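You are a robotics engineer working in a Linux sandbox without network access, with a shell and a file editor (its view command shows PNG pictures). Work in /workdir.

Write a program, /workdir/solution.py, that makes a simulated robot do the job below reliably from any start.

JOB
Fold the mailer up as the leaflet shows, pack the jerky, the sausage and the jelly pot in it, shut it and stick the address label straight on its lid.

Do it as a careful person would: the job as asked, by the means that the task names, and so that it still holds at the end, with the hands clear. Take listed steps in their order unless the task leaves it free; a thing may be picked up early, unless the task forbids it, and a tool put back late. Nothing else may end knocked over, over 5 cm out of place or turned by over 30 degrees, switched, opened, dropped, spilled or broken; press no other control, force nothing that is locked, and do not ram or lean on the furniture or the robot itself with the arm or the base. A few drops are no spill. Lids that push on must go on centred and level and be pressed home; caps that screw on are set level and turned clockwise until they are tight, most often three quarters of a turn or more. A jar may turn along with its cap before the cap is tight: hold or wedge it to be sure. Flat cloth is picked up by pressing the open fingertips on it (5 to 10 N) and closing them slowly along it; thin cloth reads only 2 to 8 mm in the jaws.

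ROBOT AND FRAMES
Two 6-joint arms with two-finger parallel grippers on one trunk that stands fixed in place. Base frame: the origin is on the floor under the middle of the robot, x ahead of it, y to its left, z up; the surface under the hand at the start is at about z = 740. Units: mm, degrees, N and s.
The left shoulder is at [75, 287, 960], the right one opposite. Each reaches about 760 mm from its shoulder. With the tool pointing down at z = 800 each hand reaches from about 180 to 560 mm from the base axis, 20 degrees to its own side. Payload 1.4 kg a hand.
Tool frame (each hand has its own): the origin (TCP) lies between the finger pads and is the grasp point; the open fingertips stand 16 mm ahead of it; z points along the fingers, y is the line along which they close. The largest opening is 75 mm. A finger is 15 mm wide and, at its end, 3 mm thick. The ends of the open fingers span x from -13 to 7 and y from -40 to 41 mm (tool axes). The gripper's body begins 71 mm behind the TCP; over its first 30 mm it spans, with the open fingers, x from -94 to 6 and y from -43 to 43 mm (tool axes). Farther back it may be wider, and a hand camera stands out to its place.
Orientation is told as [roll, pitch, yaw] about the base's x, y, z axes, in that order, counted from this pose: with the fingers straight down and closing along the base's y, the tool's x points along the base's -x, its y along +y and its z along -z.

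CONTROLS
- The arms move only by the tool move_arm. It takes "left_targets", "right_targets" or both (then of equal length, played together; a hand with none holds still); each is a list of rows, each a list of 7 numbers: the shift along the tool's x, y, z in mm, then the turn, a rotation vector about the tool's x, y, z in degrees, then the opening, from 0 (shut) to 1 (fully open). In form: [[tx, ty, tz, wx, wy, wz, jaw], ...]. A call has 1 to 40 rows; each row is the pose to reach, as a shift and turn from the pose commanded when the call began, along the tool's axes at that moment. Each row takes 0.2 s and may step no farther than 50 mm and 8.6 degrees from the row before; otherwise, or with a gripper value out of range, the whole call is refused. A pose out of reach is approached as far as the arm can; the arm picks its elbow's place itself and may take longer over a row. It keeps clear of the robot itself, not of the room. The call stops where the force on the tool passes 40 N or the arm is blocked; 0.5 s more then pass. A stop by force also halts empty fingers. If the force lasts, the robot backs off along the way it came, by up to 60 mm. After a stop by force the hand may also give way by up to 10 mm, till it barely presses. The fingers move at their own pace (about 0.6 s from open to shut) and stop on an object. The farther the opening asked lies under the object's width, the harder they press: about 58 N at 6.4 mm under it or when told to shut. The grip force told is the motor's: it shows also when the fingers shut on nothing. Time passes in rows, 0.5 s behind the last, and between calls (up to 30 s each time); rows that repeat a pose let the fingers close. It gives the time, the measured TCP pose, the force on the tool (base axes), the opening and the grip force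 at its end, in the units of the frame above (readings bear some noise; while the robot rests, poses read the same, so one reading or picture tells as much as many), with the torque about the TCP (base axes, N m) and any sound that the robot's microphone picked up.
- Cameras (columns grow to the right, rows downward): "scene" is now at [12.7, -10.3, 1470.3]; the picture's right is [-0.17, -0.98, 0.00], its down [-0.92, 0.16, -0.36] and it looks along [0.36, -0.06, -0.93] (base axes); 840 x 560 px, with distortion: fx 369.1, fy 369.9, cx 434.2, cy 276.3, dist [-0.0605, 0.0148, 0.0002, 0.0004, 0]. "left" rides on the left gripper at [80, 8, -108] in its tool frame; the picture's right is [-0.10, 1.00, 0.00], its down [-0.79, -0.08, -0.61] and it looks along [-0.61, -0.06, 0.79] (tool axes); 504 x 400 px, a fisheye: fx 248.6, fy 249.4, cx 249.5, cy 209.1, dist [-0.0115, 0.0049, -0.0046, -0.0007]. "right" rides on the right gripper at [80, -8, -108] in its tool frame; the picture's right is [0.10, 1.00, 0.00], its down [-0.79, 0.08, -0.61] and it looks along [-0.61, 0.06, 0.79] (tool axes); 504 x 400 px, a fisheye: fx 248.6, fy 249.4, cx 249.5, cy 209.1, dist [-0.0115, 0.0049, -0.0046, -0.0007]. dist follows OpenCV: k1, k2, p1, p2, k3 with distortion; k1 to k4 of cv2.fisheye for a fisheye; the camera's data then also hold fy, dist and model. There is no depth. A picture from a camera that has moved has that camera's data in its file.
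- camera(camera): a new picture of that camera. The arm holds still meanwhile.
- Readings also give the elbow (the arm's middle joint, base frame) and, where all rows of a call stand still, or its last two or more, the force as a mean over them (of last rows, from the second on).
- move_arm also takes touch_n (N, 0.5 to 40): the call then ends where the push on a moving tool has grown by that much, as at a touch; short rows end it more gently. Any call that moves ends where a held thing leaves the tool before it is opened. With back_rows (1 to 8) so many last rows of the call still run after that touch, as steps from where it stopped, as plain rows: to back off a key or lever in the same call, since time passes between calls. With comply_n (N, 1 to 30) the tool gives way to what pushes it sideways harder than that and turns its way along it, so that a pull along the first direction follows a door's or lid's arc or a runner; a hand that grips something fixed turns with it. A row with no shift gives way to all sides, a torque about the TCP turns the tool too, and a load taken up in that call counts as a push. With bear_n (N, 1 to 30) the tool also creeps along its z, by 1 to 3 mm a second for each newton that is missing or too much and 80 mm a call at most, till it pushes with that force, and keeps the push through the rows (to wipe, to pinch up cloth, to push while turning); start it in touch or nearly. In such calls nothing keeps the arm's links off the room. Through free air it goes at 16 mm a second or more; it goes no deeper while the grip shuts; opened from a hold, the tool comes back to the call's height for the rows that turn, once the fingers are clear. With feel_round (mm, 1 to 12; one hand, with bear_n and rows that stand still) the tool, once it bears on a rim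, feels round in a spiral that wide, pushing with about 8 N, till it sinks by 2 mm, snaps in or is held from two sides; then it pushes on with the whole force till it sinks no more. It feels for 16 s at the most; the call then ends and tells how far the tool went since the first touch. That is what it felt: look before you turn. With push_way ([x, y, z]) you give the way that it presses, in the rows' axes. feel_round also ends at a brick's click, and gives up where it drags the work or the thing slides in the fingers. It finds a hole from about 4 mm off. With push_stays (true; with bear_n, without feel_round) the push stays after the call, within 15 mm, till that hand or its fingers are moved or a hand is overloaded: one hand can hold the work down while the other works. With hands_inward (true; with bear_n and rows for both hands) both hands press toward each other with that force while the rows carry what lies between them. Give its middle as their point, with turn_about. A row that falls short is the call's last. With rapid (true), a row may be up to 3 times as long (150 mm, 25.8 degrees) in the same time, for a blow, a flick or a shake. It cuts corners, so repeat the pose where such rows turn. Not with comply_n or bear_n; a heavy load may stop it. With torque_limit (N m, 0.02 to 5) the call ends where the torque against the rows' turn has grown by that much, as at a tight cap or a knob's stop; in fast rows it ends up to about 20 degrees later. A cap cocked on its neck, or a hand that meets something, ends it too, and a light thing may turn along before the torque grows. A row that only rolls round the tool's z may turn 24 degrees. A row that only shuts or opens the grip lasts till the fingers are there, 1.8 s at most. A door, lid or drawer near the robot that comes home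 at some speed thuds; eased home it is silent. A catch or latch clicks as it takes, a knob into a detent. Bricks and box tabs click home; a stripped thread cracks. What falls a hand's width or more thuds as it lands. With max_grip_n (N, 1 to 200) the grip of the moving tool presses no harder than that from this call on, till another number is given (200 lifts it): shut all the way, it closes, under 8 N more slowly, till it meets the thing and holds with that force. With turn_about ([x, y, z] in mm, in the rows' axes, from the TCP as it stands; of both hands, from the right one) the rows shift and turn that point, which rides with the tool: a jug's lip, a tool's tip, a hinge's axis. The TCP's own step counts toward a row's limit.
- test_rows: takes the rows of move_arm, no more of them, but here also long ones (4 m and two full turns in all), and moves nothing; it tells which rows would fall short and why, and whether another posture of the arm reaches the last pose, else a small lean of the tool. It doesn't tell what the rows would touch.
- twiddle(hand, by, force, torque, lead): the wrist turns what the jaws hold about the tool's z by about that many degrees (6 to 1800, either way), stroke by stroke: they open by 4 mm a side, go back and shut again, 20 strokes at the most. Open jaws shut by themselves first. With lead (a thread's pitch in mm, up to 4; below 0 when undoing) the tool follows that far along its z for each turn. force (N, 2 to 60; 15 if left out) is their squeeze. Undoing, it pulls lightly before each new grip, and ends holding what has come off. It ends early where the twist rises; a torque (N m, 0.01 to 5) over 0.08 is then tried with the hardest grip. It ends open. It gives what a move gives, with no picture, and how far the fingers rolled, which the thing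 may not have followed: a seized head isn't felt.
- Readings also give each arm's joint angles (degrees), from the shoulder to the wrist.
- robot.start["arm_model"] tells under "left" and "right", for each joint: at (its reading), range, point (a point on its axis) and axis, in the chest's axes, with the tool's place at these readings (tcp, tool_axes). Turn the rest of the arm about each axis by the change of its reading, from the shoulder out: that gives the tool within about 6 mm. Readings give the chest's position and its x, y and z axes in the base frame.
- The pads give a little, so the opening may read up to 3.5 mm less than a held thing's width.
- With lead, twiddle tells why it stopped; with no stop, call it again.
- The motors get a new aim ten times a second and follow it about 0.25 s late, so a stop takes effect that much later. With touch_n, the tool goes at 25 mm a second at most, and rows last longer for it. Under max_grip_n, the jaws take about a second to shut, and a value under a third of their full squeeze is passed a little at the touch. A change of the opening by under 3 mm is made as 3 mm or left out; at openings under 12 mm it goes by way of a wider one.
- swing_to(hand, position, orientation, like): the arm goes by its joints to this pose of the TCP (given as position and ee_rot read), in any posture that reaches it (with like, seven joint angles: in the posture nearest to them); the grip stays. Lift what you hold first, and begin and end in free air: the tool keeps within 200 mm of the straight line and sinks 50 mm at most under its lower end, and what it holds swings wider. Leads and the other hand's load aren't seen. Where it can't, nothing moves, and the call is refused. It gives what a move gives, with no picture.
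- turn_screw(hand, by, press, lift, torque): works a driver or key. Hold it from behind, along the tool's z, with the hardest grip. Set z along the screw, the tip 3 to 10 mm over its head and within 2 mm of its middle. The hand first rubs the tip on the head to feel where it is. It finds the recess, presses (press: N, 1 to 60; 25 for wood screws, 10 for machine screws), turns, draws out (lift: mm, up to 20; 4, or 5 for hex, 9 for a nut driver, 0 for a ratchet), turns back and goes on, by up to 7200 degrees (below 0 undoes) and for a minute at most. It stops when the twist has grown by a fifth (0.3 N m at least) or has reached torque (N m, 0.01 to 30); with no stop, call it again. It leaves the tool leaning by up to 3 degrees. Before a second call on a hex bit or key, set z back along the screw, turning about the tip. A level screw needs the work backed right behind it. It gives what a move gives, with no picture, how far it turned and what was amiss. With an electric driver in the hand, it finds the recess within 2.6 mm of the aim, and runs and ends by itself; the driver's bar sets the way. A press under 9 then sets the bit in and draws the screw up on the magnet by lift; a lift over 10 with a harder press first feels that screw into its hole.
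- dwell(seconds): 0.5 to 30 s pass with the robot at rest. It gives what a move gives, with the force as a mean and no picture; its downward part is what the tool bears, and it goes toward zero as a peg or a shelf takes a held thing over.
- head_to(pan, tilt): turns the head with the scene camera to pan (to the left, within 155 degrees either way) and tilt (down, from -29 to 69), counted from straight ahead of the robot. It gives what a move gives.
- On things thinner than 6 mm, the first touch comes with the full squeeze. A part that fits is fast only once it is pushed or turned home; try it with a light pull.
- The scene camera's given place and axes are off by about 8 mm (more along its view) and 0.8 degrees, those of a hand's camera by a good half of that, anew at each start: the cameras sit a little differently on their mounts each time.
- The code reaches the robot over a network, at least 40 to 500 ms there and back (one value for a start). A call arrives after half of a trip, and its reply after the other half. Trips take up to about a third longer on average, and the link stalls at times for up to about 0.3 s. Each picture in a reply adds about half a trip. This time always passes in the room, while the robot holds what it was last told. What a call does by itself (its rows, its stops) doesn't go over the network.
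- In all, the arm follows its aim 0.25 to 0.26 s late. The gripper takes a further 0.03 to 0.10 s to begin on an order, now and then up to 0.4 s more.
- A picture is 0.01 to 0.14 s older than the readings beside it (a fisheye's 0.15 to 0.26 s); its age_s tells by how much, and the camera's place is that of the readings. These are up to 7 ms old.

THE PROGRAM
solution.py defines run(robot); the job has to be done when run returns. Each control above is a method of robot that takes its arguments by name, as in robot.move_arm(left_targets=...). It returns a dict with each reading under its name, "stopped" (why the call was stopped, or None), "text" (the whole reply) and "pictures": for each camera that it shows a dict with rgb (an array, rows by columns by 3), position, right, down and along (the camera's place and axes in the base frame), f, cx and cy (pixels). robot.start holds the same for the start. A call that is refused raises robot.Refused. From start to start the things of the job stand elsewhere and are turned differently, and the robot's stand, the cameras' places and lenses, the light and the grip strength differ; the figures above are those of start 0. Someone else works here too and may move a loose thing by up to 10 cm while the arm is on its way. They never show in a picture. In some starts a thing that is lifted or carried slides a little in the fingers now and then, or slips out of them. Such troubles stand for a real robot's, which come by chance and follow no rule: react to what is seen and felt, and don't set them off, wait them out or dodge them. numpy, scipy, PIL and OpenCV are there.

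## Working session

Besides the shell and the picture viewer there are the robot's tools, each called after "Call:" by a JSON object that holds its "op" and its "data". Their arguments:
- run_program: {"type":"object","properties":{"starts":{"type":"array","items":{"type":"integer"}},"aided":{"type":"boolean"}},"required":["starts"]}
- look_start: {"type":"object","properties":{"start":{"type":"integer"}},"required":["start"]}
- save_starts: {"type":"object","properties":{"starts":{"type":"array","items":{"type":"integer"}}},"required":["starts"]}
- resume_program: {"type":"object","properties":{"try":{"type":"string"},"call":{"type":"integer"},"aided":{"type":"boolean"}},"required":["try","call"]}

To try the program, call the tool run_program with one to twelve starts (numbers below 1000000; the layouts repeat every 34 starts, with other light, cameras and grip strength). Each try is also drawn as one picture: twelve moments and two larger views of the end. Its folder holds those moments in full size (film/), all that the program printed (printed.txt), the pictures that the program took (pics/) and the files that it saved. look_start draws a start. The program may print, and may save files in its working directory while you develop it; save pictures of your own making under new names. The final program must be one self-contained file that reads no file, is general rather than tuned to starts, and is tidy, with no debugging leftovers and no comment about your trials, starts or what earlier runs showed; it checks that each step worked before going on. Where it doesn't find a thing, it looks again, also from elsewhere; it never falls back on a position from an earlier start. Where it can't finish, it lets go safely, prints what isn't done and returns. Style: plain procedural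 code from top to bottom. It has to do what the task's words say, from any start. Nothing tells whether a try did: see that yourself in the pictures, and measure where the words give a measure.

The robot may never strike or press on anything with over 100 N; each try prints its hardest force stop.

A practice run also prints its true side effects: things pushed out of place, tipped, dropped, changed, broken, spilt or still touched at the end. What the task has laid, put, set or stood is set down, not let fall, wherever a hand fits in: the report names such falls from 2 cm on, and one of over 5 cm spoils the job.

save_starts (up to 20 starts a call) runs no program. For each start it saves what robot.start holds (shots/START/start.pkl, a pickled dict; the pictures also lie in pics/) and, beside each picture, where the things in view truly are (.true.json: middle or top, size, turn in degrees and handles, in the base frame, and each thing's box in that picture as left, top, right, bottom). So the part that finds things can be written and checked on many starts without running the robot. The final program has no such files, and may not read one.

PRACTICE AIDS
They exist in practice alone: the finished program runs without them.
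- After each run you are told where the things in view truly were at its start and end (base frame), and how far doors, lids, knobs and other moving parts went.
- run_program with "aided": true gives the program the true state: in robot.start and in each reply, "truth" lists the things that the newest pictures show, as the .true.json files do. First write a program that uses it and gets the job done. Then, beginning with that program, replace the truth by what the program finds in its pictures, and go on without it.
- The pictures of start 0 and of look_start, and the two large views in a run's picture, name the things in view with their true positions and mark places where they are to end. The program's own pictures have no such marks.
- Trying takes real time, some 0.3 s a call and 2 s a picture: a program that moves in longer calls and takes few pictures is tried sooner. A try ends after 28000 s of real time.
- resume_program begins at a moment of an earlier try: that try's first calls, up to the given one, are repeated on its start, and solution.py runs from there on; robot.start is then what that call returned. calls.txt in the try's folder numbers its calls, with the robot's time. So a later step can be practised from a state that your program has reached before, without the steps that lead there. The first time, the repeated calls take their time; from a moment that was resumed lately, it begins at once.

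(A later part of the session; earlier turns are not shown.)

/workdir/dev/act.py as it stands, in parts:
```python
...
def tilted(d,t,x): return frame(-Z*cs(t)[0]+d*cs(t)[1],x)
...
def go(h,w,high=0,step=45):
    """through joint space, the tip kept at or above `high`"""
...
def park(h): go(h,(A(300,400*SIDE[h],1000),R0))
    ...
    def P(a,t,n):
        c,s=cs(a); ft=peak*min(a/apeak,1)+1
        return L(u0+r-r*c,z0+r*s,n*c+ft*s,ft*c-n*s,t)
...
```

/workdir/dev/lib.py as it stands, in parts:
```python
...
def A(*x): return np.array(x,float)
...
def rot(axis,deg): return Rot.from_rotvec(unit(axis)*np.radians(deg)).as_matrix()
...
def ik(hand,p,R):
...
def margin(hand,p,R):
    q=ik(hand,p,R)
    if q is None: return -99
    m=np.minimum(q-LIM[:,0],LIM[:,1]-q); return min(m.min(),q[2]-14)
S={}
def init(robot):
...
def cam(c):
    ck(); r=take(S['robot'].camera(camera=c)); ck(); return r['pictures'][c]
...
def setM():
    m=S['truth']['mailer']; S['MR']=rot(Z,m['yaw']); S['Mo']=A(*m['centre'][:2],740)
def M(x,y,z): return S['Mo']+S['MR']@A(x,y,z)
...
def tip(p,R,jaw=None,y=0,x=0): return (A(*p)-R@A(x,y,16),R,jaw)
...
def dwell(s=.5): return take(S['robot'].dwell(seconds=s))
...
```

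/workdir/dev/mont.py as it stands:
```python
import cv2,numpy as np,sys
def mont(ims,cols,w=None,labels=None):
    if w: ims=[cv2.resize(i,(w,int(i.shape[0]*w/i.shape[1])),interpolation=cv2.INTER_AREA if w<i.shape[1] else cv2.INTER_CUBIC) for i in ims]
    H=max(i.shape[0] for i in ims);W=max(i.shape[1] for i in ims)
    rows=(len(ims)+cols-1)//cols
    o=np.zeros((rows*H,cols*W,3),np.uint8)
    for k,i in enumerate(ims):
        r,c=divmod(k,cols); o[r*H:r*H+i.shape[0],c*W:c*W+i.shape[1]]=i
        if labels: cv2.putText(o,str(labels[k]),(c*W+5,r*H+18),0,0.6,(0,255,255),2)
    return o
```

```bash
cd /workdir; cat dev/act.py
```

```text
from lib import *
OTHER={'left':'right','right':'left'}; SIDE={'left':1,'right':-1}
def mv(h,w,**k): return move(**{h:w},**k)
def tilted(d,t,x): return frame(-Z*cs(t)[0]+d*cs(t)[1],x)
def mtipw(h,at=(0,0,16)): p,R=meas(h); return p+R@A(*at)
def go(h,w,high=0,step=45):
    """through joint space, the tip kept at or above `high`"""
    q0=ik(h,S[h][0],S[h][1]); q1=ik(h,w[0],w[1]); rows=[]
    if q1 is None: raise RuntimeError('unreachable')
    z0=(S[h][0]+16*S[h][1][:,2])[2]; z1=(w[0]+16*w[1][:,2])[2]; high=max(high,min(z0,z1))
    n=max(2,int(np.abs(q1-q0).max()/6)+1)
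    for f in np.linspace(0,1,n+1):
        p,R=fk(h,q0+(q1-q0)*f); rows.append((p+Z*max(0,high-(p+16*R[:,2])[2]),R))
    if high<=z0+.1: rows=rows[1:]
    return mv(h,rows+[w],step=step)
def park(h): go(h,(A(300,400*SIDE[h],1000),R0))
def press(h,p,R,F=20,bias=A(0,0,0)):
    go(h,tip(p+A(0,0,110),R,0)); mv(h,[tip(p+A(0,0,25),R,0)],step=25)
    mv(h,[tip(p+A(0,0,4),R,0),lean(h,tip(p+A(0,0,4),R,0),[0,0,-4])],step=8)
    q=mtipw(h); q[:2]=p[:2]
    for F in(F,F-4,F-7):
        r=mv(h,lean(h,tip(q,R,0),-F*Z+bias),step=6); print('press',F,felt(h),force(h))
        if not r['stopped']: break
    S['hold',h]=(q,R)
def release(h,up=110):
    q,R=S['hold',h]; mv(h,[tip(q+3*Z,R),tip(q+up*Z,R)],step=20)
def hook_edge(h,e,d,r,prime,peak,apeak,N=2.8,N2=4.5,t0=-8,tries=4,name=None,back=0):
    s=np.cross(Z,d); sx=s if s[0]<0 else -s
    sg=np.sign(frame(-Z,sx)[:,1]@d); at=A(0,3*sg,16)
    T=lambda u,z,t=t0:tip(e+d*u+Z*z,tilted(d,t,sx),0,y=3*sg)
    L=lambda u,z,fu,fz,t=t0:lean(h,T(u,z,t),d*fu+Z*fz)
    def mt(): p=mtipw(h,at)-e; return A(p@d,p[2])
    def engage(u):
        """creep to the edge just above the table, then settle on the table against it"""
        z=z0+1.5; mv(h,[T(u-4,z+3),T(u,z)],step=6); log=[]
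        for k in range(14):
            m=mt(); log.append(m); z+=np.clip(z0+1-m[1],-1,1)
            if u-m[0]>12: break
            u+=3.5*(abs(z0+1-m[1])<.7 or u-m[0]>6)
            mv(h,L(m[0],z,(u-m[0])*.17,0))
        u=mt()[0]; mv(h,[L(u,z0,1.5,-2.5),L(u,z0,1.5,-2.5),L(u,z0,N,-1)],step=4)
        print('engage',*log[-4:],len(log),'->',mt(),{t['name'][7:]:t['now'] for t in S['r'].get('truth',[]) if 0.2<t.get('now',0)<15})
        return mt()[0]
    go(h,T(-18,90))
    mv(h,[T(-18,15)],step=25); mv(h,[T(-16,3),L(-16,0,0,-3)],step=8); z0=mt()[1]; mv(h,T(-16,z0+5))
    u0=engage(-12)
    mv(h,[L(u0,z0+prime-1,N,2.2),L(u0,z0+prime,N,2.2)],step=3); state(f'primed {mt()}')
    mv(h,[L(u0-12,z0+prime+2,0,0)],step=10)
    def P(a,t,n):
        c,s=cs(a); ft=peak*min(a/apeak,1)+1
        return L(u0+r-r*c,z0+r*s,n*c+ft*s,ft*c-n*s,t)
    for k in range(tries):
        u0=engage(u0-10)
        mv(h,[P(1,0,N),P(2,10,N),P(3,20,N),P(4,30,N),P(6,40,N2),P(8,45,N2)],step=5); state(f'8 {mt()}')
        mv(h,[P(12,45,N2),P(16,45,N2),P(20,45,N2)],step=8); u,z=mt()-A(u0+r,z0); f=felt(h,at); state(f'20 r={np.hypot(u,z):.0f} a={np.degrees(np.arctan2(z,-u)):.0f} f={A(f@d,f[2])}'); cam(h)
        if (ang(name) or 0)>6: break
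        mv(h,[T(u0+r*.06,z0+r*.4+8,45),T(u0-20,z0+r*.3+8,20),T(u0-16,z0+8)],step=15)
    else: raise RuntimeError('hook')
    return lambda a,rr,t=45,b=0:tip(e+d*(u0+r-rr*cs(a)[0]-2*cs(a)[1])+Z*(z0+1.5+rr*cs(a)[1]-2*cs(a)[0]),rot(np.cross(Z,sx),b)@tilted(d,t,sx),0,y=3*sg)
def fold_wall(side):
    """side=+1 back, -1 front"""
    d=Mv(0,-side,0); h='left' if d[1]<0 else 'right'; o=OTHER[h]
    x=25*np.sign(Mv(1,0,0)[0]) if side<0 else 0
    s=np.cross(Z,d); sx=s if s[0]<0 else -s
    press(o,M(x,-24 if side>0 else 25,0),tilted(-d,10 if side>0 else 30,sx),bias=-2.5*d)
    F=lambda a,rr,f,n=0,t=45:lean(h,Q(a,rr,t),f*(d*cs(a)[1]+Z*cs(a)[0])+n*(d*cs(a)[0]-Z*cs(a)[1]))
    if side>0:
        Q=hook_edge(h,M(x,313,0),d,251,35,1.3,20,N2=2.8,name='back wall')
        mv(h,[F(22,240,1.5,1,60),F(24,212,1.5,1,70),F(28,172,2,1,70)],step=15); state(f'28 {mtip(h)}')
        mv(h,[F(40,160,2,0,68),F(55,150,2,0,66),F(70,140,2,0,65)],step=15); state(f'70 {mtip(h)}')
        mv(h,[F(68,100,2,0,65),F(66,54,3,1,65),F(85,54,5,0,60)],step=12); state(f'85 {mtip(h)}')
    else:
        Q=hook_edge(h,M(x,-130,0),d,68,4,4.5,10,name='front wall')
        mv(h,[F(30,66,4,3),F(45,58,4,1),F(60,54,4.5),F(75,54,4.5),F(85,54,4.5)],step=8); state('85')
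    f=5+1*(side>0); t=45+7*(side>0)
    mv(h,[F(100,55,f,0,t),F(115,55,f+side,0,t),F(130,55,f+2+side,0,t)],step=10); state(f'130 {mtip(h)}')
    mv(h,F(150,55,f+13+side,0,t),step=8); state(f'top {mtip(h)} {felt(h)}')
    dwell(30)
    state('held')
    mv(h,[F(130,55,4,0,t),F(105,55,2,0,t),Q(75,55,t),Q(25,55,55)]+[Q(20,130,65)]*(side>0),step=15); state('rest')
    if side>0: mv(h,[Q(22,260,62),Q(25,290,52)],step=25)
    else: mv(h,Q(50,160),step=25)
    release(o); cam('scene'); state('released')
def turn_box(h,c,yaw=-90):
    """pinch the front wall and carry the box toward c"""
    x=35*np.sign(Mv(1,0,0)[1]*SIDE[h]-.5*Mv(1,0,0)[0])
    a=(yaw-np.degrees(np.arctan2(*Mv(1,0,0)[1::-1]))+180)%360-180
    def pose(f,sg,z=38,y=-63):
        Rm=rot(Z,a*f)@S['MR']; o=S['Mo']*(1-f)+A(*c,740)*f
        return tip(o+Rm@A(x,y,z),frame(-Z,Rm@X*sg))[:2]
    fs=np.linspace(0,1,13)
    def reach(sg): return next((i for i,f in enumerate(fs) if min(margin(h,*pose(f,sg)),margin(h,*pose(f,sg,110)))<5),len(fs))
    sg=max((1,-1),key=reach); n=reach(sg); print('turn',a,n)
    go(h,(*pose(0,sg,110,-70),.8)); mv(h,[pose(0,sg,50,-70),pose(0,sg)],step=20); mv(h,(None,None,0),max_grip_n=30); rep('pinched',[h]); state()
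    mv(h,[pose(f,sg) for f in fs[1:n]],step=15); state('turned')
    mv(h,(None,None,.6),max_grip_n=200); mv(h,pose(fs[n-1],sg,110),step=25)
def hold_floor(s):
    o='left' if s>0 else 'right'
    press(o,M(-45*s,-15,0),rot(Mv(1,0,0),15)@tilted(Mv(s,0,0),8,Mv(0,-1,0)),bias=Mv(1*s,0,0))
def fold_ears(s):
    h='right' if s>0 else 'left'
    for e,W in((1,70),(-1,83)):
        def Rof(a):
            if e>0: return rot(Z,-s*np.interp(a,[45,130],[0,35]))@tilted(Mv(-s,0,0),45,Mv(0,-1,0))
            return rot(Mv(1,0,0),np.interp(a,[20,60],[15,0]))@tilted(Mv(-s,0,0),30,Mv(-s,-.3,0))
        u=A(0,e*cs(W)[0],cs(W)[1]); n=A(0,-e*cs(W)[1],cs(W)[0])
        def E(a,f=0,off=(0,0,0),r=35):
            c,sn=cs(a); P=A(97.5*s,61.5*e,1.5)+u*14+r*(c*s*X+sn*n)+A(*off)*[s,e,1]
            return lean(h,tip(M(*P),Rof(a),0,x=7),f*Mv(*(c*n-sn*s*X)))
        if e>0: go(h,E(0,0,(50,25,100))); mv(h,[E(0,0,(50,25,3)),E(0,0,(0,22,0))],step=20)
        else: go(h,E(0,0,(0,22,100))); mv(h,E(0,0,(0,22,0)),step=20)
        state('ear0')
        mv(h,[E(0,2),E(20,3)],step=10); state(f'ear20 {mtip(h)}')
        mv(h,[E(45,2.5),E(70,2)],step=10); state(f'ear70 {mtip(h)}')
        mv(h,[E(a,2) for a in(95,120,135,150+4*e)],step=10); state(f'ear150 {mtip(h)}'); dwell(8)
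        mv(h,[E(130,1),E(100),E(70),E(50,r=50)],step=15); mv(h,E(50,0,(30,0,90),50),step=25); state('ear rest')
def touch_back(s):
    h='right' if s>0 else 'left'; R=rot(Z,-12*s)@tilted(Mv(-s,0,0),55,Mv(0,-1,0))
    T=lambda x,y,z,f=0:lean(h,tip(M(x*s,y,z),R,0,x=7),Mv(0,-f,0))
    go(h,T(190,110,110)); mv(h,[T(175,128,45),T(95,135,42)],step=20); state('behind')
    mv(h,[T(95,122,85,.5),T(95,95,110,1),T(95,62,120,1.5),T(95,40,114,2)],step=10); state(f'pushed {mtip(h)}'); cam('scene'); dwell(3)
    mv(h,[T(95,62,120),T(95,90,115),T(190,90,130)],step=15); state('left')
def touch_front(s):
    h='right' if s>0 else 'left'; R=rot(Mv(1,0,0),10)@tilted(Mv(-s,0,0),20,Mv(-s,-.7,0))
    T=lambda y,z,f=0:lean(h,tip(M(80*s,y,z),R,0),Mv(0,f,0))
    go(h,T(-105,110)); mv(h,[T(-105,45),T(-80,45),T(-64,45,1.5)],step=15); state('touched'); mv(h,[T(-95,50),T(-95,110)],step=20); state('left')
def raise_side(s):
    h='right' if s>0 else 'left'; d=Mv(-s,0,0); sx=Mv(0,-1,0); y=-8
    Q=hook_edge(h,M(246*s,y,0),d,145,20,1.8,20,N2=2.8,name=h+' outer wall')
    F=lambda a,rr,f,n=0,t=45:lean(h,Q(a,rr,t,np.interp(a,[20,75],[0,25])),f*(d*cs(a)[1]+Z*cs(a)[0])+n*(d*cs(a)[0]-Z*cs(a)[1]))
    mv(h,[F(30,138,1.5,1,50),F(45,125,1.5,0,50),F(60,118,1.5)],step=12); state(f'60 {mtip(h)}')
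    mv(h,[F(75,118,2),F(88,118,2)],step=12); state(f'90 {mtip(h)}'); cam('scene')
    S['u']=inM(Q(90,122)[0]+Q(90,122)[1]@A(0,0,16))[0]*s-105.8; print('shift',S['u'])
def roll_side(s,first=0):
    h='right' if s>0 else 'left'; d=Mv(-s,0,0); sx=Mv(0,-1,0); u=S.get('u',-2)
    def G(b,t,f,w,r=50):
        """inner fingertip on the inner wall at angle b, jaws w apart"""
        c,n=cs(b); R=rot(Mv(1,0,0),np.interp(b,[150,225],[25,45]))@tilted(d,t,sx); sg=np.sign(R[:,1]@d); at=A(0,sg*w/2,16)
        y=np.interp(b,[150,225],[-8,30])
        P=A(np.interp(b,[90,180,270],[100.9,98.5,94])+r*c+np.interp(b,[90,180,270],[4,2,1.5])*n,y,np.interp(b,[180,270],[74,70])+r*n-2*c)
        return lean(h,tip(M(s*(u+P[0]),y,P[2]),R,w/75,y=at[1]),f*(d*n+Z*c),at)
    if first<1:
        mv(h,[G(90,45,2.5,w) for w in(0,15,30,45,60,75)],step=10); state(f'open {mtip(h)}')
        mv(h,[G(105,42,4,75),G(120,36,4,75),G(135,28,4,75)],step=10); state(f'135 {mtip(h)}')
    mv(h,[G(150,18,4,75),G(165,8,4,75),G(185,0,4,72)],step=10); state(f'185 {mtip(h)}'); cam('scene')
    mv(h,[G(200,0,3,62),G(212,0,3,52),G(225,0,2,44)],step=6); state(f'225 {mtip(h)}'); cam('scene')
    mv(h,[G(240,0,1,34),G(250,0,1,28)],step=6); state(f'250 {mtip(h)}'); rep('',[h])
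    R=rot(Mv(1,0,0),45)@tilted(d,0,sx)
    T=lambda z,f,j,g=0:lean(h,lean(h,tip(M(s*(u+97.5+max(j-10,0)/2*(g>0)),35,z),R,j/75),-f*Z,A(8,0,-65)),-g*d)
    def st(tag): print(tag,[ang(h+' '+n) for n in('outer wall','wall top','inner wall')],ang('back wall'),ang('front wall'),S['r'][h+'_finger_gap'],S['r'][h+'_gripper_force'],mtip(h),felt(h,(8,0,-65)))
    mv(h,T(18,5,28),step=5); st('palm')
    mv(h,(None,None,0)); st('squeezed'); cam(h)
    mv(h,T(18,15,0,5),step=6); st('pushed')
    mv(h,T(18,15,20,5)); st('eased')
    mv(h,T(18,20,20,4),step=8); st('home')
    mv(h,T(25,0,35),step=8); mv(h,(S[h][0]+Z*90,),step=20); state('up'); cam('scene')
def pick(name,z,grip=8,h='left'):
    t=S['truth'][name]; c=A(*t['centre'][:2],740); a=rot(Z,t['yaw'])@X
    cands=[frame(-Z,a*sg) for sg in(1,-1)] if name!='jelly pot' else [frame(-Z,unit(A(60,300,740)-c))]
    R=best(h,cands,[c+Z*z,c+Z*120])
    go(h,tip(c+Z*120,R,1)); cam(h); mv(h,[tip(c+Z*40,R),tip(c+Z*z,R)],step=20)
    mv(h,(None,None,0),max_grip_n=grip); rep('grip '+name,[h]); cam(h)
    mv(h,tip(c+Z*130,R),step=20); rep('lifted',[h])
def place(x,y,z,w,h='left'):
    R=frame(-Z,Mv(-1,0,0))
    go(h,tip(M(-190,-60,140),R),high=880); mv(h,[tip(M(x,-50,135),R),tip(M(x,y-10,120),R)]); state('over'); cam(h); mv(h,[tip(M(x,y,z+25),R),tip(M(x,y,z),R)],step=10); rep('down',[h]); state()
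    mv(h,(None,None,(w+9)/75)); rep('open',[h]); return R
def pack():
    h='left'
    pick('sausage',9); R=place(0,8,14,38); mv(h,tip(M(0,8,55),R),step=15)
    mv(h,[tip(M(0,-15,55),R),tip(M(0,-25,55),R,0),(None,None,0),tip(M(0,-28,22),R,0)],step=15)
    mv(h,[lean(h,tip(M(0,y,20),R,0),Mv(0,f,0)) for y,f in((-10,1),(19,1.5),(19,2.5))],step=6); print(mtip(h))
    mv(h,[tip(M(0,5,25),R),tip(M(0,0,80),R)],step=15); out(R); cam('scene'); print(inM(S['truth']['sausage']['centre']))
    pick('jerky',8); R=place(0,-11,14,52); mv(h,tip(M(0,-5,80),R),step=15); out(R); cam('scene'); print(S['truth']['jerky'])
    pick('jelly pot',14); R=place(0,-10,39,46); mv(h,tip(M(0,-5,80),R),step=15); out(R); park(h); cam('scene')
    for n in('sausage','jerky','jelly pot'): print(n,inM(S['truth'][n]['centre']),S['truth'][n]['tilt'])
def out(R,h='left'): mv(h,[tip(M(0,-15,120),R),tip(M(0,-50,135),R),tip(M(-190,-60,140),R)])
HS=(('left',-1),('right',1)); HINGE=A(0,61.5,70.7)
def lidf(al): c,s=cs(al); return A(0,-c,s),A(0,-s,-c)
def both(f,args,**k): return move(**{h:[f(h,s,*a) for a in args] for h,s in HS},**k)
def lst(tag): state(tag); print('    ',[ang(n) for n in('lid','left lid wing','right lid wing','tuck flap')],*[f"{mtip(h)} {Mv(1,0,0)@felt(h):.1f} {Mv(0,1,0)@felt(h):.1f} {felt(h)[2]:.1f}" for h,s in HS])
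def crease_wings():
    def W(h,s,al,at,ph,gap,back=0,t=45):
        u,n=lidf(al); e=s*X*cs(ph)[0]+n*cs(ph)[1]; P=HINGE+s*90*X+72*u+36*e
        u,n=lidf(at); e=s*X*cs(ph)[0]+n*cs(ph)[1]; z=-u*cs(t)[0]-e*cs(t)[1]
        return tip(M(*(P-back*z)),frame(Mv(*z),Mv(*e)),gap/75)
    for h,s in HS: go(h,W(h,s,112,97,0,75,55))
    both(W,[(112,97,0,75)],step=15); cam('scene'); cam('left'); cam('right'); lst('straddle')
    both(W,[(108,100,0,40),(102,102,0,8)],step=10); move(left=(None,None,0),right=(None,None,0),max_grip_n=30); lst('closed')
    both(W,[(102,102,ph,0) for ph in(30,60,88)],step=10,turn=6); lst(88)
    for k in(1,-1):
        both(lambda h,s:W(h,s,102,102,92+26*k*s,0),[()],step=10,turn=6); lst(k); dwell(2)
    both(W,[(102,102,64,0)],step=15); move(left=(None,None,.5),right=(None,None,.5),max_grip_n=200)
    both(W,[(102,102,64,40,55)],step=15)
    for h,s in HS: mv(h,(M(230*s,0,210),))
    cam('scene'); lst('released')
def flap_pose(s,al,ph,ps,gap,back=0,F=0,t=30,P=30):
    u,n=lidf(al); f,m=lidf(al-ph); g,k=lidf(ps); z=-g*cs(t)[0]-s*X*cs(t)[1]
    w=tip(M(*(HINGE+s*15*X+119*u+P*f-back*z+(F>0)*(gap/2-2)*k)),frame(Mv(*z),Mv(s,0,0)),gap/75)
    return lean('left' if s<0 else 'right',w,Mv(*(F*m)))
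def crease_flap(h='left'):
    s=-SIDE[h]; W=lambda *a:flap_pose(s,*a)
    go(h,W(105,0,50,75,50)); mv(h,[W(116,0,70,75,50),W(116,0,70,75)],step=15); cam(h); cam('scene'); lst('straddle')
    mv(h,[W(113,10,75,40),W(110,25,80,8)],step=10); mv(h,(None,None,0),max_grip_n=30); lst('closed')
    for al,ph,ps in((110,50,50),(113,80,25),(122,110,6)): mv(h,W(al,ph,ps,0),step=10,turn=6); lst(ph)
    cam('scene'); dwell(5)
    mv(h,W(116,65,50,0),step=15); mv(h,(None,None,.55),max_grip_n=200); mv(h,[W(116,65,50,40,60),(M(230*s,-40,230),)],step=15); cam('scene'); lst('released')
def enter_wings():
    def W(h,s,al,ph,w,gap,F=0,off=0,drag=0,up=0):
        u,n=lidf(al); c,sn=cs(ph); e=s*X*c+n*sn; m=n*c-s*X*sn
        R=rot(Mv(1,0,0),np.interp(al,[30,100],[38,5]))@rot(Z,16*s)@tilted(Mv(-s,0,0),32,Mv(-s,0,0))
        y=np.sign(R[:,1]@Mv(*n))*(gap/2+1.5)
        return lean(h,tip(M(*(HINGE+s*(90+off)*X+np.interp(al,[40,80],[80,68])*u+w*e-2*m+up*Z)),R,gap/75,x=6,y=y),Mv(*(F*m+drag*n)))
    for h,s in HS: go(h,W(h,s,112,62,46,70,0,70)); print(margin(h,*S[h][:2]))
    both(W,[(112,62,46,70,0,10),(110,75,46,68,1)],step=10); lst('70')
    both(W,[(106,90,45,58,1.5),(104,104,43,50,2)],step=10); lst('103')
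    both(W,[(90,104,42,48,2,0,.4),(75,103,40,46,2,0,.7)],step=10); lst('a75')
    both(W,[(60,103,38,44,2,0,1),(48,102,36,42,1.8,0,1)],step=10); lst('a48')
    both(W,[(32,96,34,42,1.5,0,1.2)],step=10); lst('a32'); cam('scene'); dwell(4)
    both(W,[(40,88,34,50),(42,88,34,60,0,25),(42,88,34,60,0,70,0,30)],step=10); cam('scene'); lst('released')
def tuck(h='left'):
    s=-SIDE[h]
    def V(al,ph,t,gap=None,F=0,ref=0,up=0,P=38,Q=38):
        """ref 0: front fingertip on the flap; ref 1: back fingertip on the lid"""
        u,n=lidf(al); f,m=lidf(al-ph); a=HINGE+119*u+P*f-2*m; b=HINGE+(119-Q)*u-2*n
        if gap is None: gap=np.linalg.norm(b-a); t=np.degrees(np.arctan2(*(b-a)[[2,1]])); print('gap',gap,t)
        k=A(0,*cs(t)); c=b-k*gap/2 if ref else a+k*gap/2
        return lean(h,tip(M(*(c+up*Z+10*s*X)),frame(Mv(-s*.45,k[2],-k[1]),Mv(s,0,0)),gap/75,x=6),-F*Z)
    go(h,V(69,62,10,75,0,0,25),high=950)
    mv(h,[V(69,62,10,75),V(66,85,8,75,1.5),V(63,105,8,65,2.5)],step=10); lst('folded')
    mv(h,[V(60,112,0,None,3),V(45,112,0,None,3.5)],step=10); lst('45'); cam('scene')
    mv(h,[V(32,114,0,None,3.5)],step=10); lst('32')
    mv(h,[V(20,110,0,None,3.5)],step=10); lst('20'); cam('scene')
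    mv(h,[V(18,100,25,50,3.5,1),V(16,100,12,72,3.5,1)],step=10); lst('opened')
    mv(h,[V(0,90,12,72,4,1),V(0,90,12,72,10,1)],step=8); lst('shut'); dwell(10)
    mv(h,[V(0,90,12,72,0,1,10),V(0,90,12,72,0,1,100)],step=20); cam('scene'); lst('released'); dwell(20); lst('later')
def lab(tag):
    T={t['name']:t for t in S['r'].get('truth') or []}; r=S['r']
    print(f"[{r['time']:.0f}]",tag,[T['address label'][k] for k in('centre','size','yaw','tilt','foot_top_z')] if 'address label' in T else None,T.get('label feeder',{}).get('centre'),mtipw('right'),felt('right'),r['right_finger_gap'])
def take_label(tl=45,h='right'):
    l=S['truth']['address label']; d=rot(Z,l['yaw']-90)@X; e=A(*l['centre'])+d*42; t=np.cross(Z,d)
    R=best(h,[tilted(-d,tl,t),tilted(-d,tl,-t)],[e]); sg=np.sign(R[2,1])
    L=lambda u,z,g:tip(e-d*u+Z*z,R,g/75,y=-sg*g/2)
    go(h,L(-40,40,45)); mv(h,[L(-15,-12,45),L(13,-20,45)],step=10); lab('under'); cam(h)
    mv(h,[L(13,-10,45),L(11,-2,45),L(13,6,45)],step=4); lab('lifted'); cam(h)
    mv(h,[L(13,6,g) for g in(35,25,15,5,0,0,0)]); lab('pinched'); cam(h)
    mv(h,[L(18,20,0),L(26,40,0)],step=5); lab('peel'); cam(h)
    mv(h,[L(30,65,0),L(30,95,0)],step=5); lab('off'); cam(h); cam('scene')
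def stick_label(h='right',o='left'):
    Rt=lambda t:tilted(Mv(0,1,0),t,Mv(1,0,0)); far=A(25,42,69); L=68; sg=np.sign(Rt(45)[2,1])
    def T(y,z,t,g=0): return tip(M(25,y,69+z),Rt(t),g/75,y=-sg*g/2)
    t=50; c,s=cs(t)
    go(h,T(42-L*s,L*c+40,t),high=900); mv(h,T(42-L*s,L*c+12,t),step=10); cam(h); lab('over')
    mv(h,T(42-L*s,L*c,t),step=4); cam(h); lab('touch')
    mv(h,[T(42-L*.88,30,55),T(42-L*.95,16,58),T(42-L*.98,7,60)],step=4); cam(h); lab('laid')
    Rp=tilted(unit(Mv(1,-.3,0)),35,Mv(-1,0,0)); P=lambda x,y,z,f=0:lean(o,tip(M(x,y,69+z),Rp,0),-f*Z)
    go(o,P(20,15,60)); mv(o,[P(25,15,8),P(25,15,0,6)],step=10); cam(h); lab('held')
    mv(h,[T(42-L*.98,7,60,g) for g in(8,16)]); cam(h); lab('opened')
    mv(h,[T(42-L-8,7,60,16),T(42-L-22,7,60,16)],step=3); cam(h); lab('pulled')
    mv(h,[T(42-L-50,15,60,16),T(42-L-50,80,45,16)],step=15); cam(h); lab('away')
    mv(o,[P(25,15,5),P(25,15,60)],step=15); park(h); park(o); cam('scene'); lab('end')
```

```bash
cd /workdir; cat dev/v.py; ls runs/074_start4 runs/074_start4/pics; cat runs/074_start4/printed.txt
python dev/v.py 074_start4 -n 12 2>&1 | tail -3
```

```text
#!/usr/bin/env python3
"""v.py [run] [-c cam] [-n last n] [-s start idx] [-w width] [-k cols] [--crop x0,y0,x1,y1 (scene)]"""
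import sys,glob,argparse,os;sys.path.insert(0,'/workdir/dev')
from mont import *
a=argparse.ArgumentParser();a.add_argument('run',nargs='?');a.add_argument('-c',default='');a.add_argument('-n',type=int,default=6);a.add_argument('-w',type=int,default=600);a.add_argument('-k',type=int,default=3);a.add_argument('--crop',default='220,90,640,400');a.add_argument('-i');a.add_argument('-o',default='a');a.add_argument('-f',action='store_true')
a=a.parse_args()
ds=sorted(glob.glob('/workdir/runs/*'),key=lambda d:(int(os.path.basename(d).split('_')[0]),d))
d=[x for x in ds if os.path.basename(x).startswith(a.run)][-1] if a.run else ds[-1]
fs=sorted(glob.glob(d+('/film/*' if a.f else f'/pics/*{a.c}')+'.png'),key=lambda f:int(os.path.basename(f).split('_')[0]))
print(d,' '.join(os.path.basename(f)[:-4].replace('scene','s').replace('left','l').replace('right','r').replace('_','') for f in fs[-60:]))
if a.i: ids=[int(x) for x in a.i.split(',')]; fs=[f for f in fs if int(os.path.basename(f).split('_')[0]) in ids]
else: fs=fs[-a.n:]
x0,y0,x1,y1=map(int,a.crop.split(','))
ims=[]
for f in fs:
    im=cv2.imread(f)
    im=im[y0:y1,x0:x1] if im.shape[1]>600 else im[::-1,::-1]
    g=np.log(.45)/np.log(np.clip(np.median(im)/255,.1,.8)); ims.append((255*(im/255.)**min(1,g)).astype(np.uint8))
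cv2.imwrite(f'/workdir/dev/{a.o}.png',mont(ims,min(a.k,len(ims)),a.w,[os.path.basename(f)[:-4] for f in fs]))
runs/074_start4:
calls.txt
film
film.png
pics
printed.txt
solution.py

runs/074_start4/pics:
395_scene.json
395_scene.png
396_scene.json
396_scene.png
399_right.json
399_right.png
401_right.json
401_right.png
403_right.json
403_right.png
406_right.json
406_right.png
408_right.json
408_right.png
410_right.json
410_right.png
412_right.json
412_right.png
416_scene.json
416_scene.png
checkpoint 754.2_1698_969.pkl 754.5_1698_968.pkl
[758] over [[397.0, -52.0, 847.0], [60.0, 84.0, 0.0], -89.0, 45, [818.0, 876.0]] [426.0, -338.0, 777.0] [377.  -54.6 869.2] [ 1.2 -0.3 -0.3] 0.3
[760] touch [[400.0, -52.0, 838.0], [60.0, 84.0, 0.0], -89.0, 39, [811.0, 864.0]] None [376.6 -53.4 857.5] [ 1.9 -0.1 -0.6] 0.3
[763] laid [[395.0, -53.0, 819.0], [60.0, 84.0, 0.0], -90.0, 0, [811.0, 827.0]] None [363.9 -53.6 820.6] [ 0.4 -0.2  0.3] 0.3
[771] held [[394.0, -53.0, 818.0], [60.0, 84.0, 0.0], -90.0, 0, [810.0, 826.0]] None [363.6 -53.7 820.3] [ 0.4 -0.1  0.2] 0.3
[773] opened [[393.0, -53.0, 815.0], [60.0, 84.0, 0.0], -90.0, 1, [810.0, 821.0]] None [364.4 -55.7 822.7] [ 1.5 -0.3 -0.7] 16.5
[776] pulled [[392.0, -53.0, 811.0], [60.0, 84.0, 0.0], -90.0, 1, [809.0, 812.0]] None [343.7 -54.5 823.7] [ 0.  -0.3  0.3] 16.5
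[778] away [[392.0, -53.0, 811.0], [60.0, 84.0, 0.0], -90.0, 1, [809.0, 812.0]] None [316.3 -56.9 895.4] [ 0.4 -0.2 -0.6] 16.5
[789] end [[392.0, -53.0, 810.0], [60.0, 84.0, 0.0], -90.0, 2, [808.0, 812.0]] [426.0, -338.0, 777.0] [ 301.  -399.7  985. ] [ 0.1 -0.  -0.7] 16.5
/workdir/runs/074_start4 395s 396s 399r 401r 403r 406r 408r 410r 412r 416s
```

View /workdir/dev/a.png

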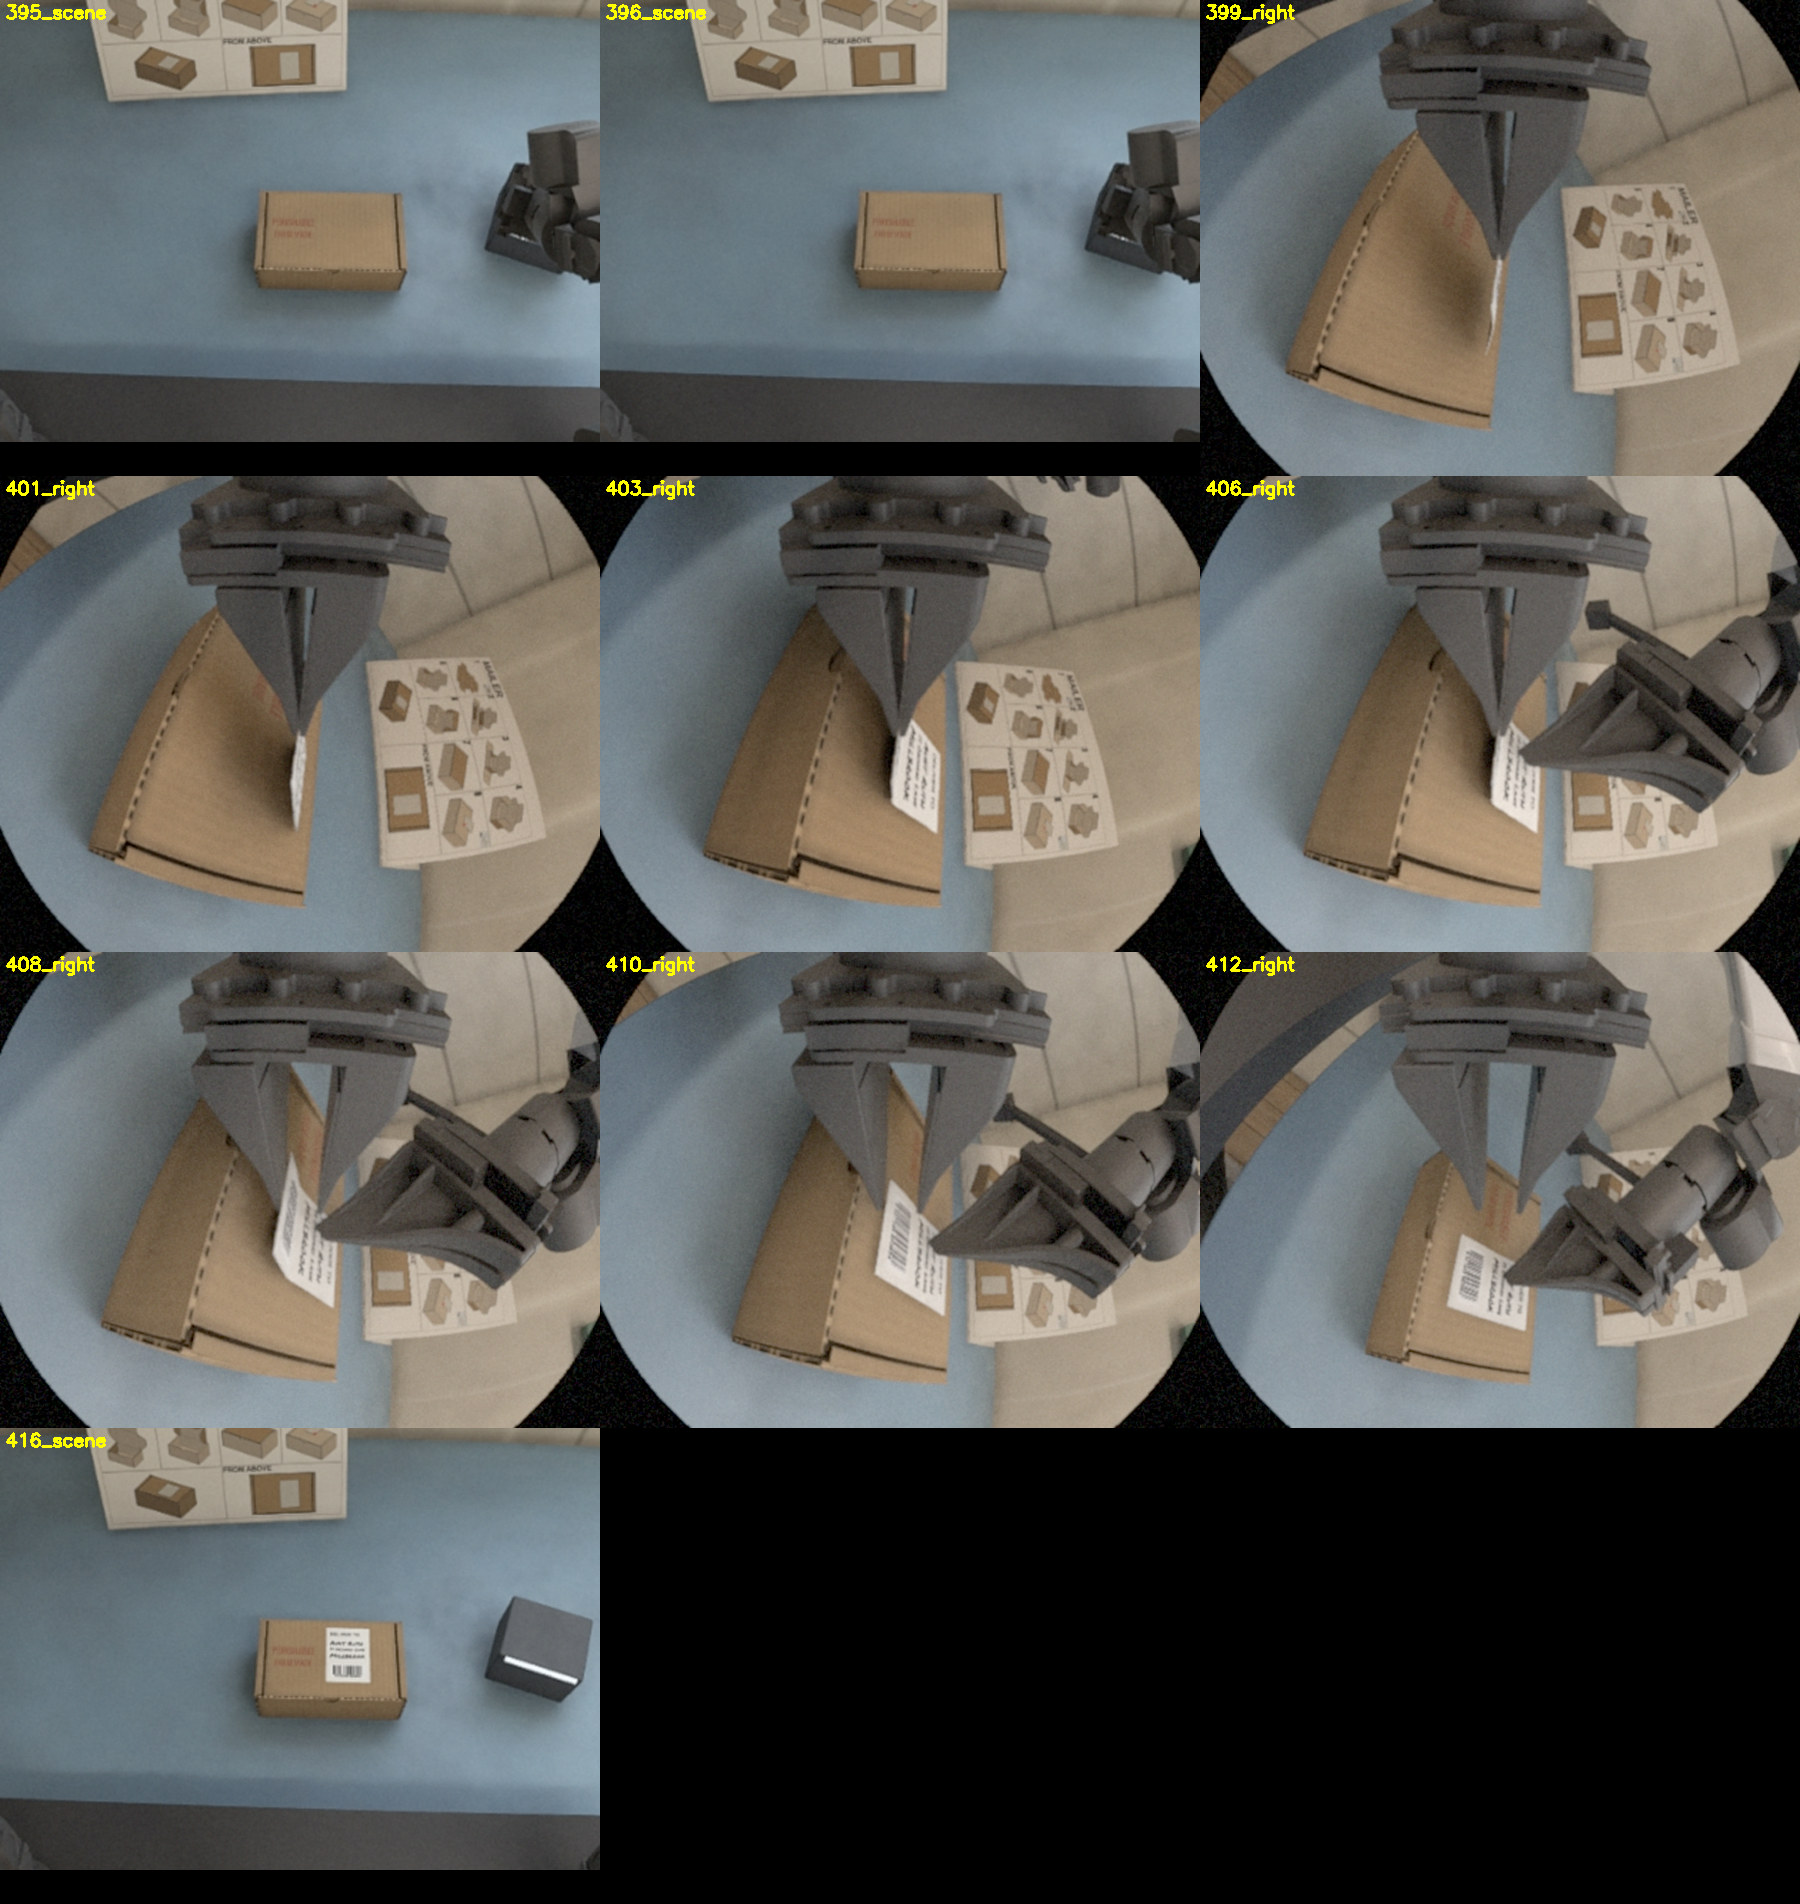

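View /workdir/runs/074_start4/film.png

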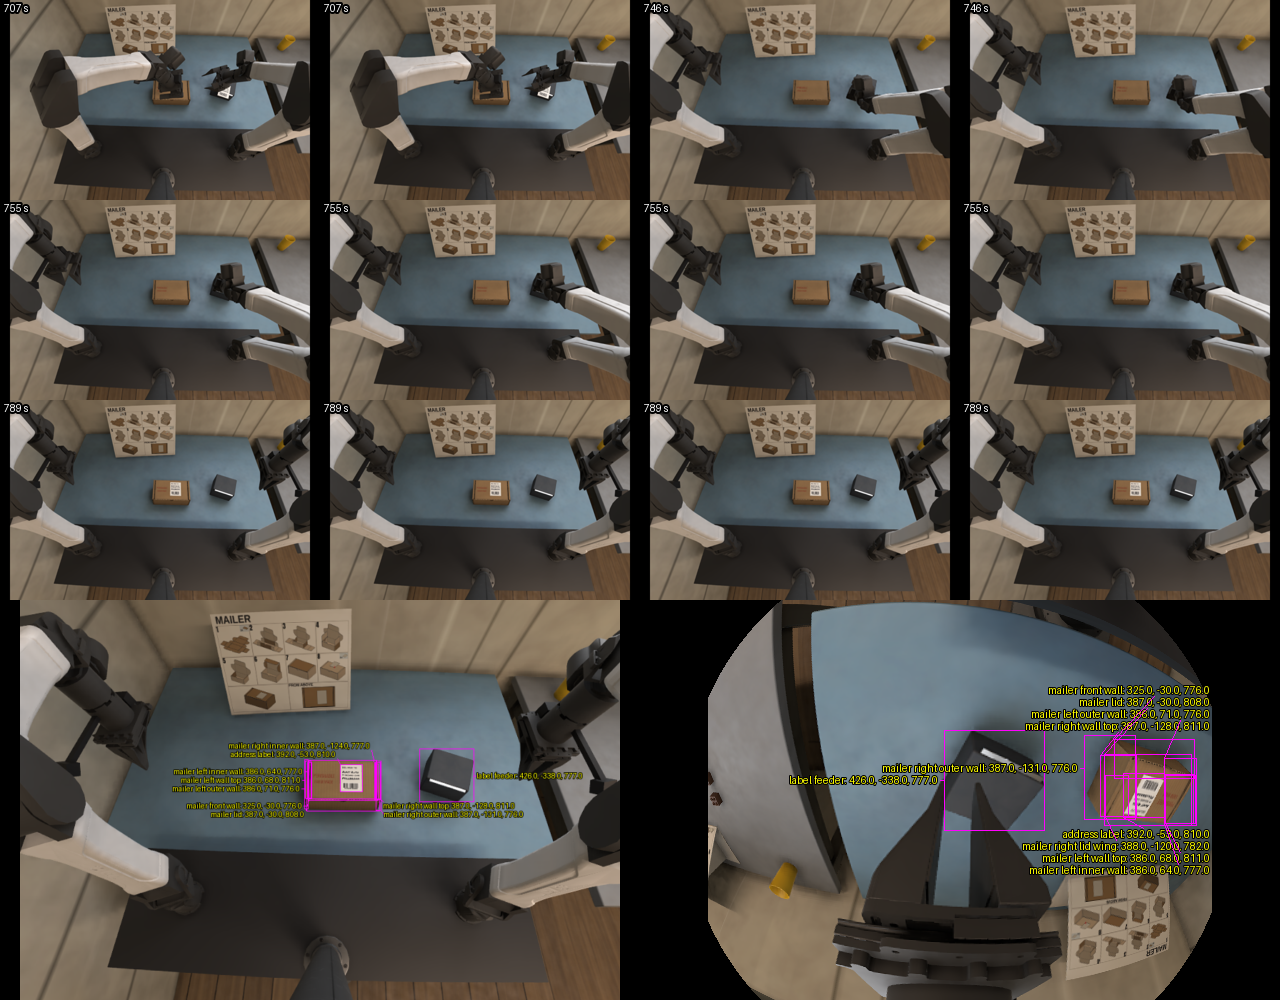

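```bash
cd /workdir; cat > solution.py <<'E'
import sys; sys.path.insert(0,'/workdir/dev')
from act import *
def run(robot):
    init(robot); S['tolerant']=1
    rng=np.random.default_rng(1); D=[]
    def shot(c):
        p=cam(c); r=S['r']; D.append(dict(cam=c,pic=p,r={k:v for k,v in r.items() if k not in('pictures','truth')},cmd={h:list(S[h]) for h in SIDE}))
    park('left'); park('right'); shot('scene'); shot('left'); shot('right'); setM()
    G=np.array([M(x,y,0) for x,y in[(0,-130),(150,-130),(-150,-130),(245,0),(-245,0),(150,200),(-150,200),(0,313),(150,120),(-150,120)]])
    for h in SIDE:
        n=0; P=[]
        while n<18:
            d=rot(Z,rng.uniform(0,360))@X; t=rng.uniform(0,55); x=rot(Z,rng.uniform(0,360))@X
            w=tip(A(rng.uniform(290,560),rng.uniform(-250,200),rng.uniform(860,920)),tilted(d,t,x),n%2)
            if margin(h,*w[:2])<12 or (w[0]-200*w[1][:,2])[0]<230 or (w[0]-200*w[1][:,2])[1]*SIDE[h]<-120: continue
            eye=w[0]+w[1]@A(80,0,-108); al=w[1]@A(-.61,0,.79); v=G-eye; v/=np.linalg.norm(v,axis=1)[:,None]
            if (v@al>.66).sum()<6: continue
            P.append(w); n+=1
        P.sort(key=lambda w:ik(h,*w[:2])[5])
        for w in P:
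            try: go(h,w,high=900); dwell(.5); shot(h)
            except Exception as e: print(e)
        park(h)
    shot('scene')
    pickle.dump(dict(D=D,truth=S['truth']),open('cal.pkl','wb'))
E
```

```text
(no output)
```

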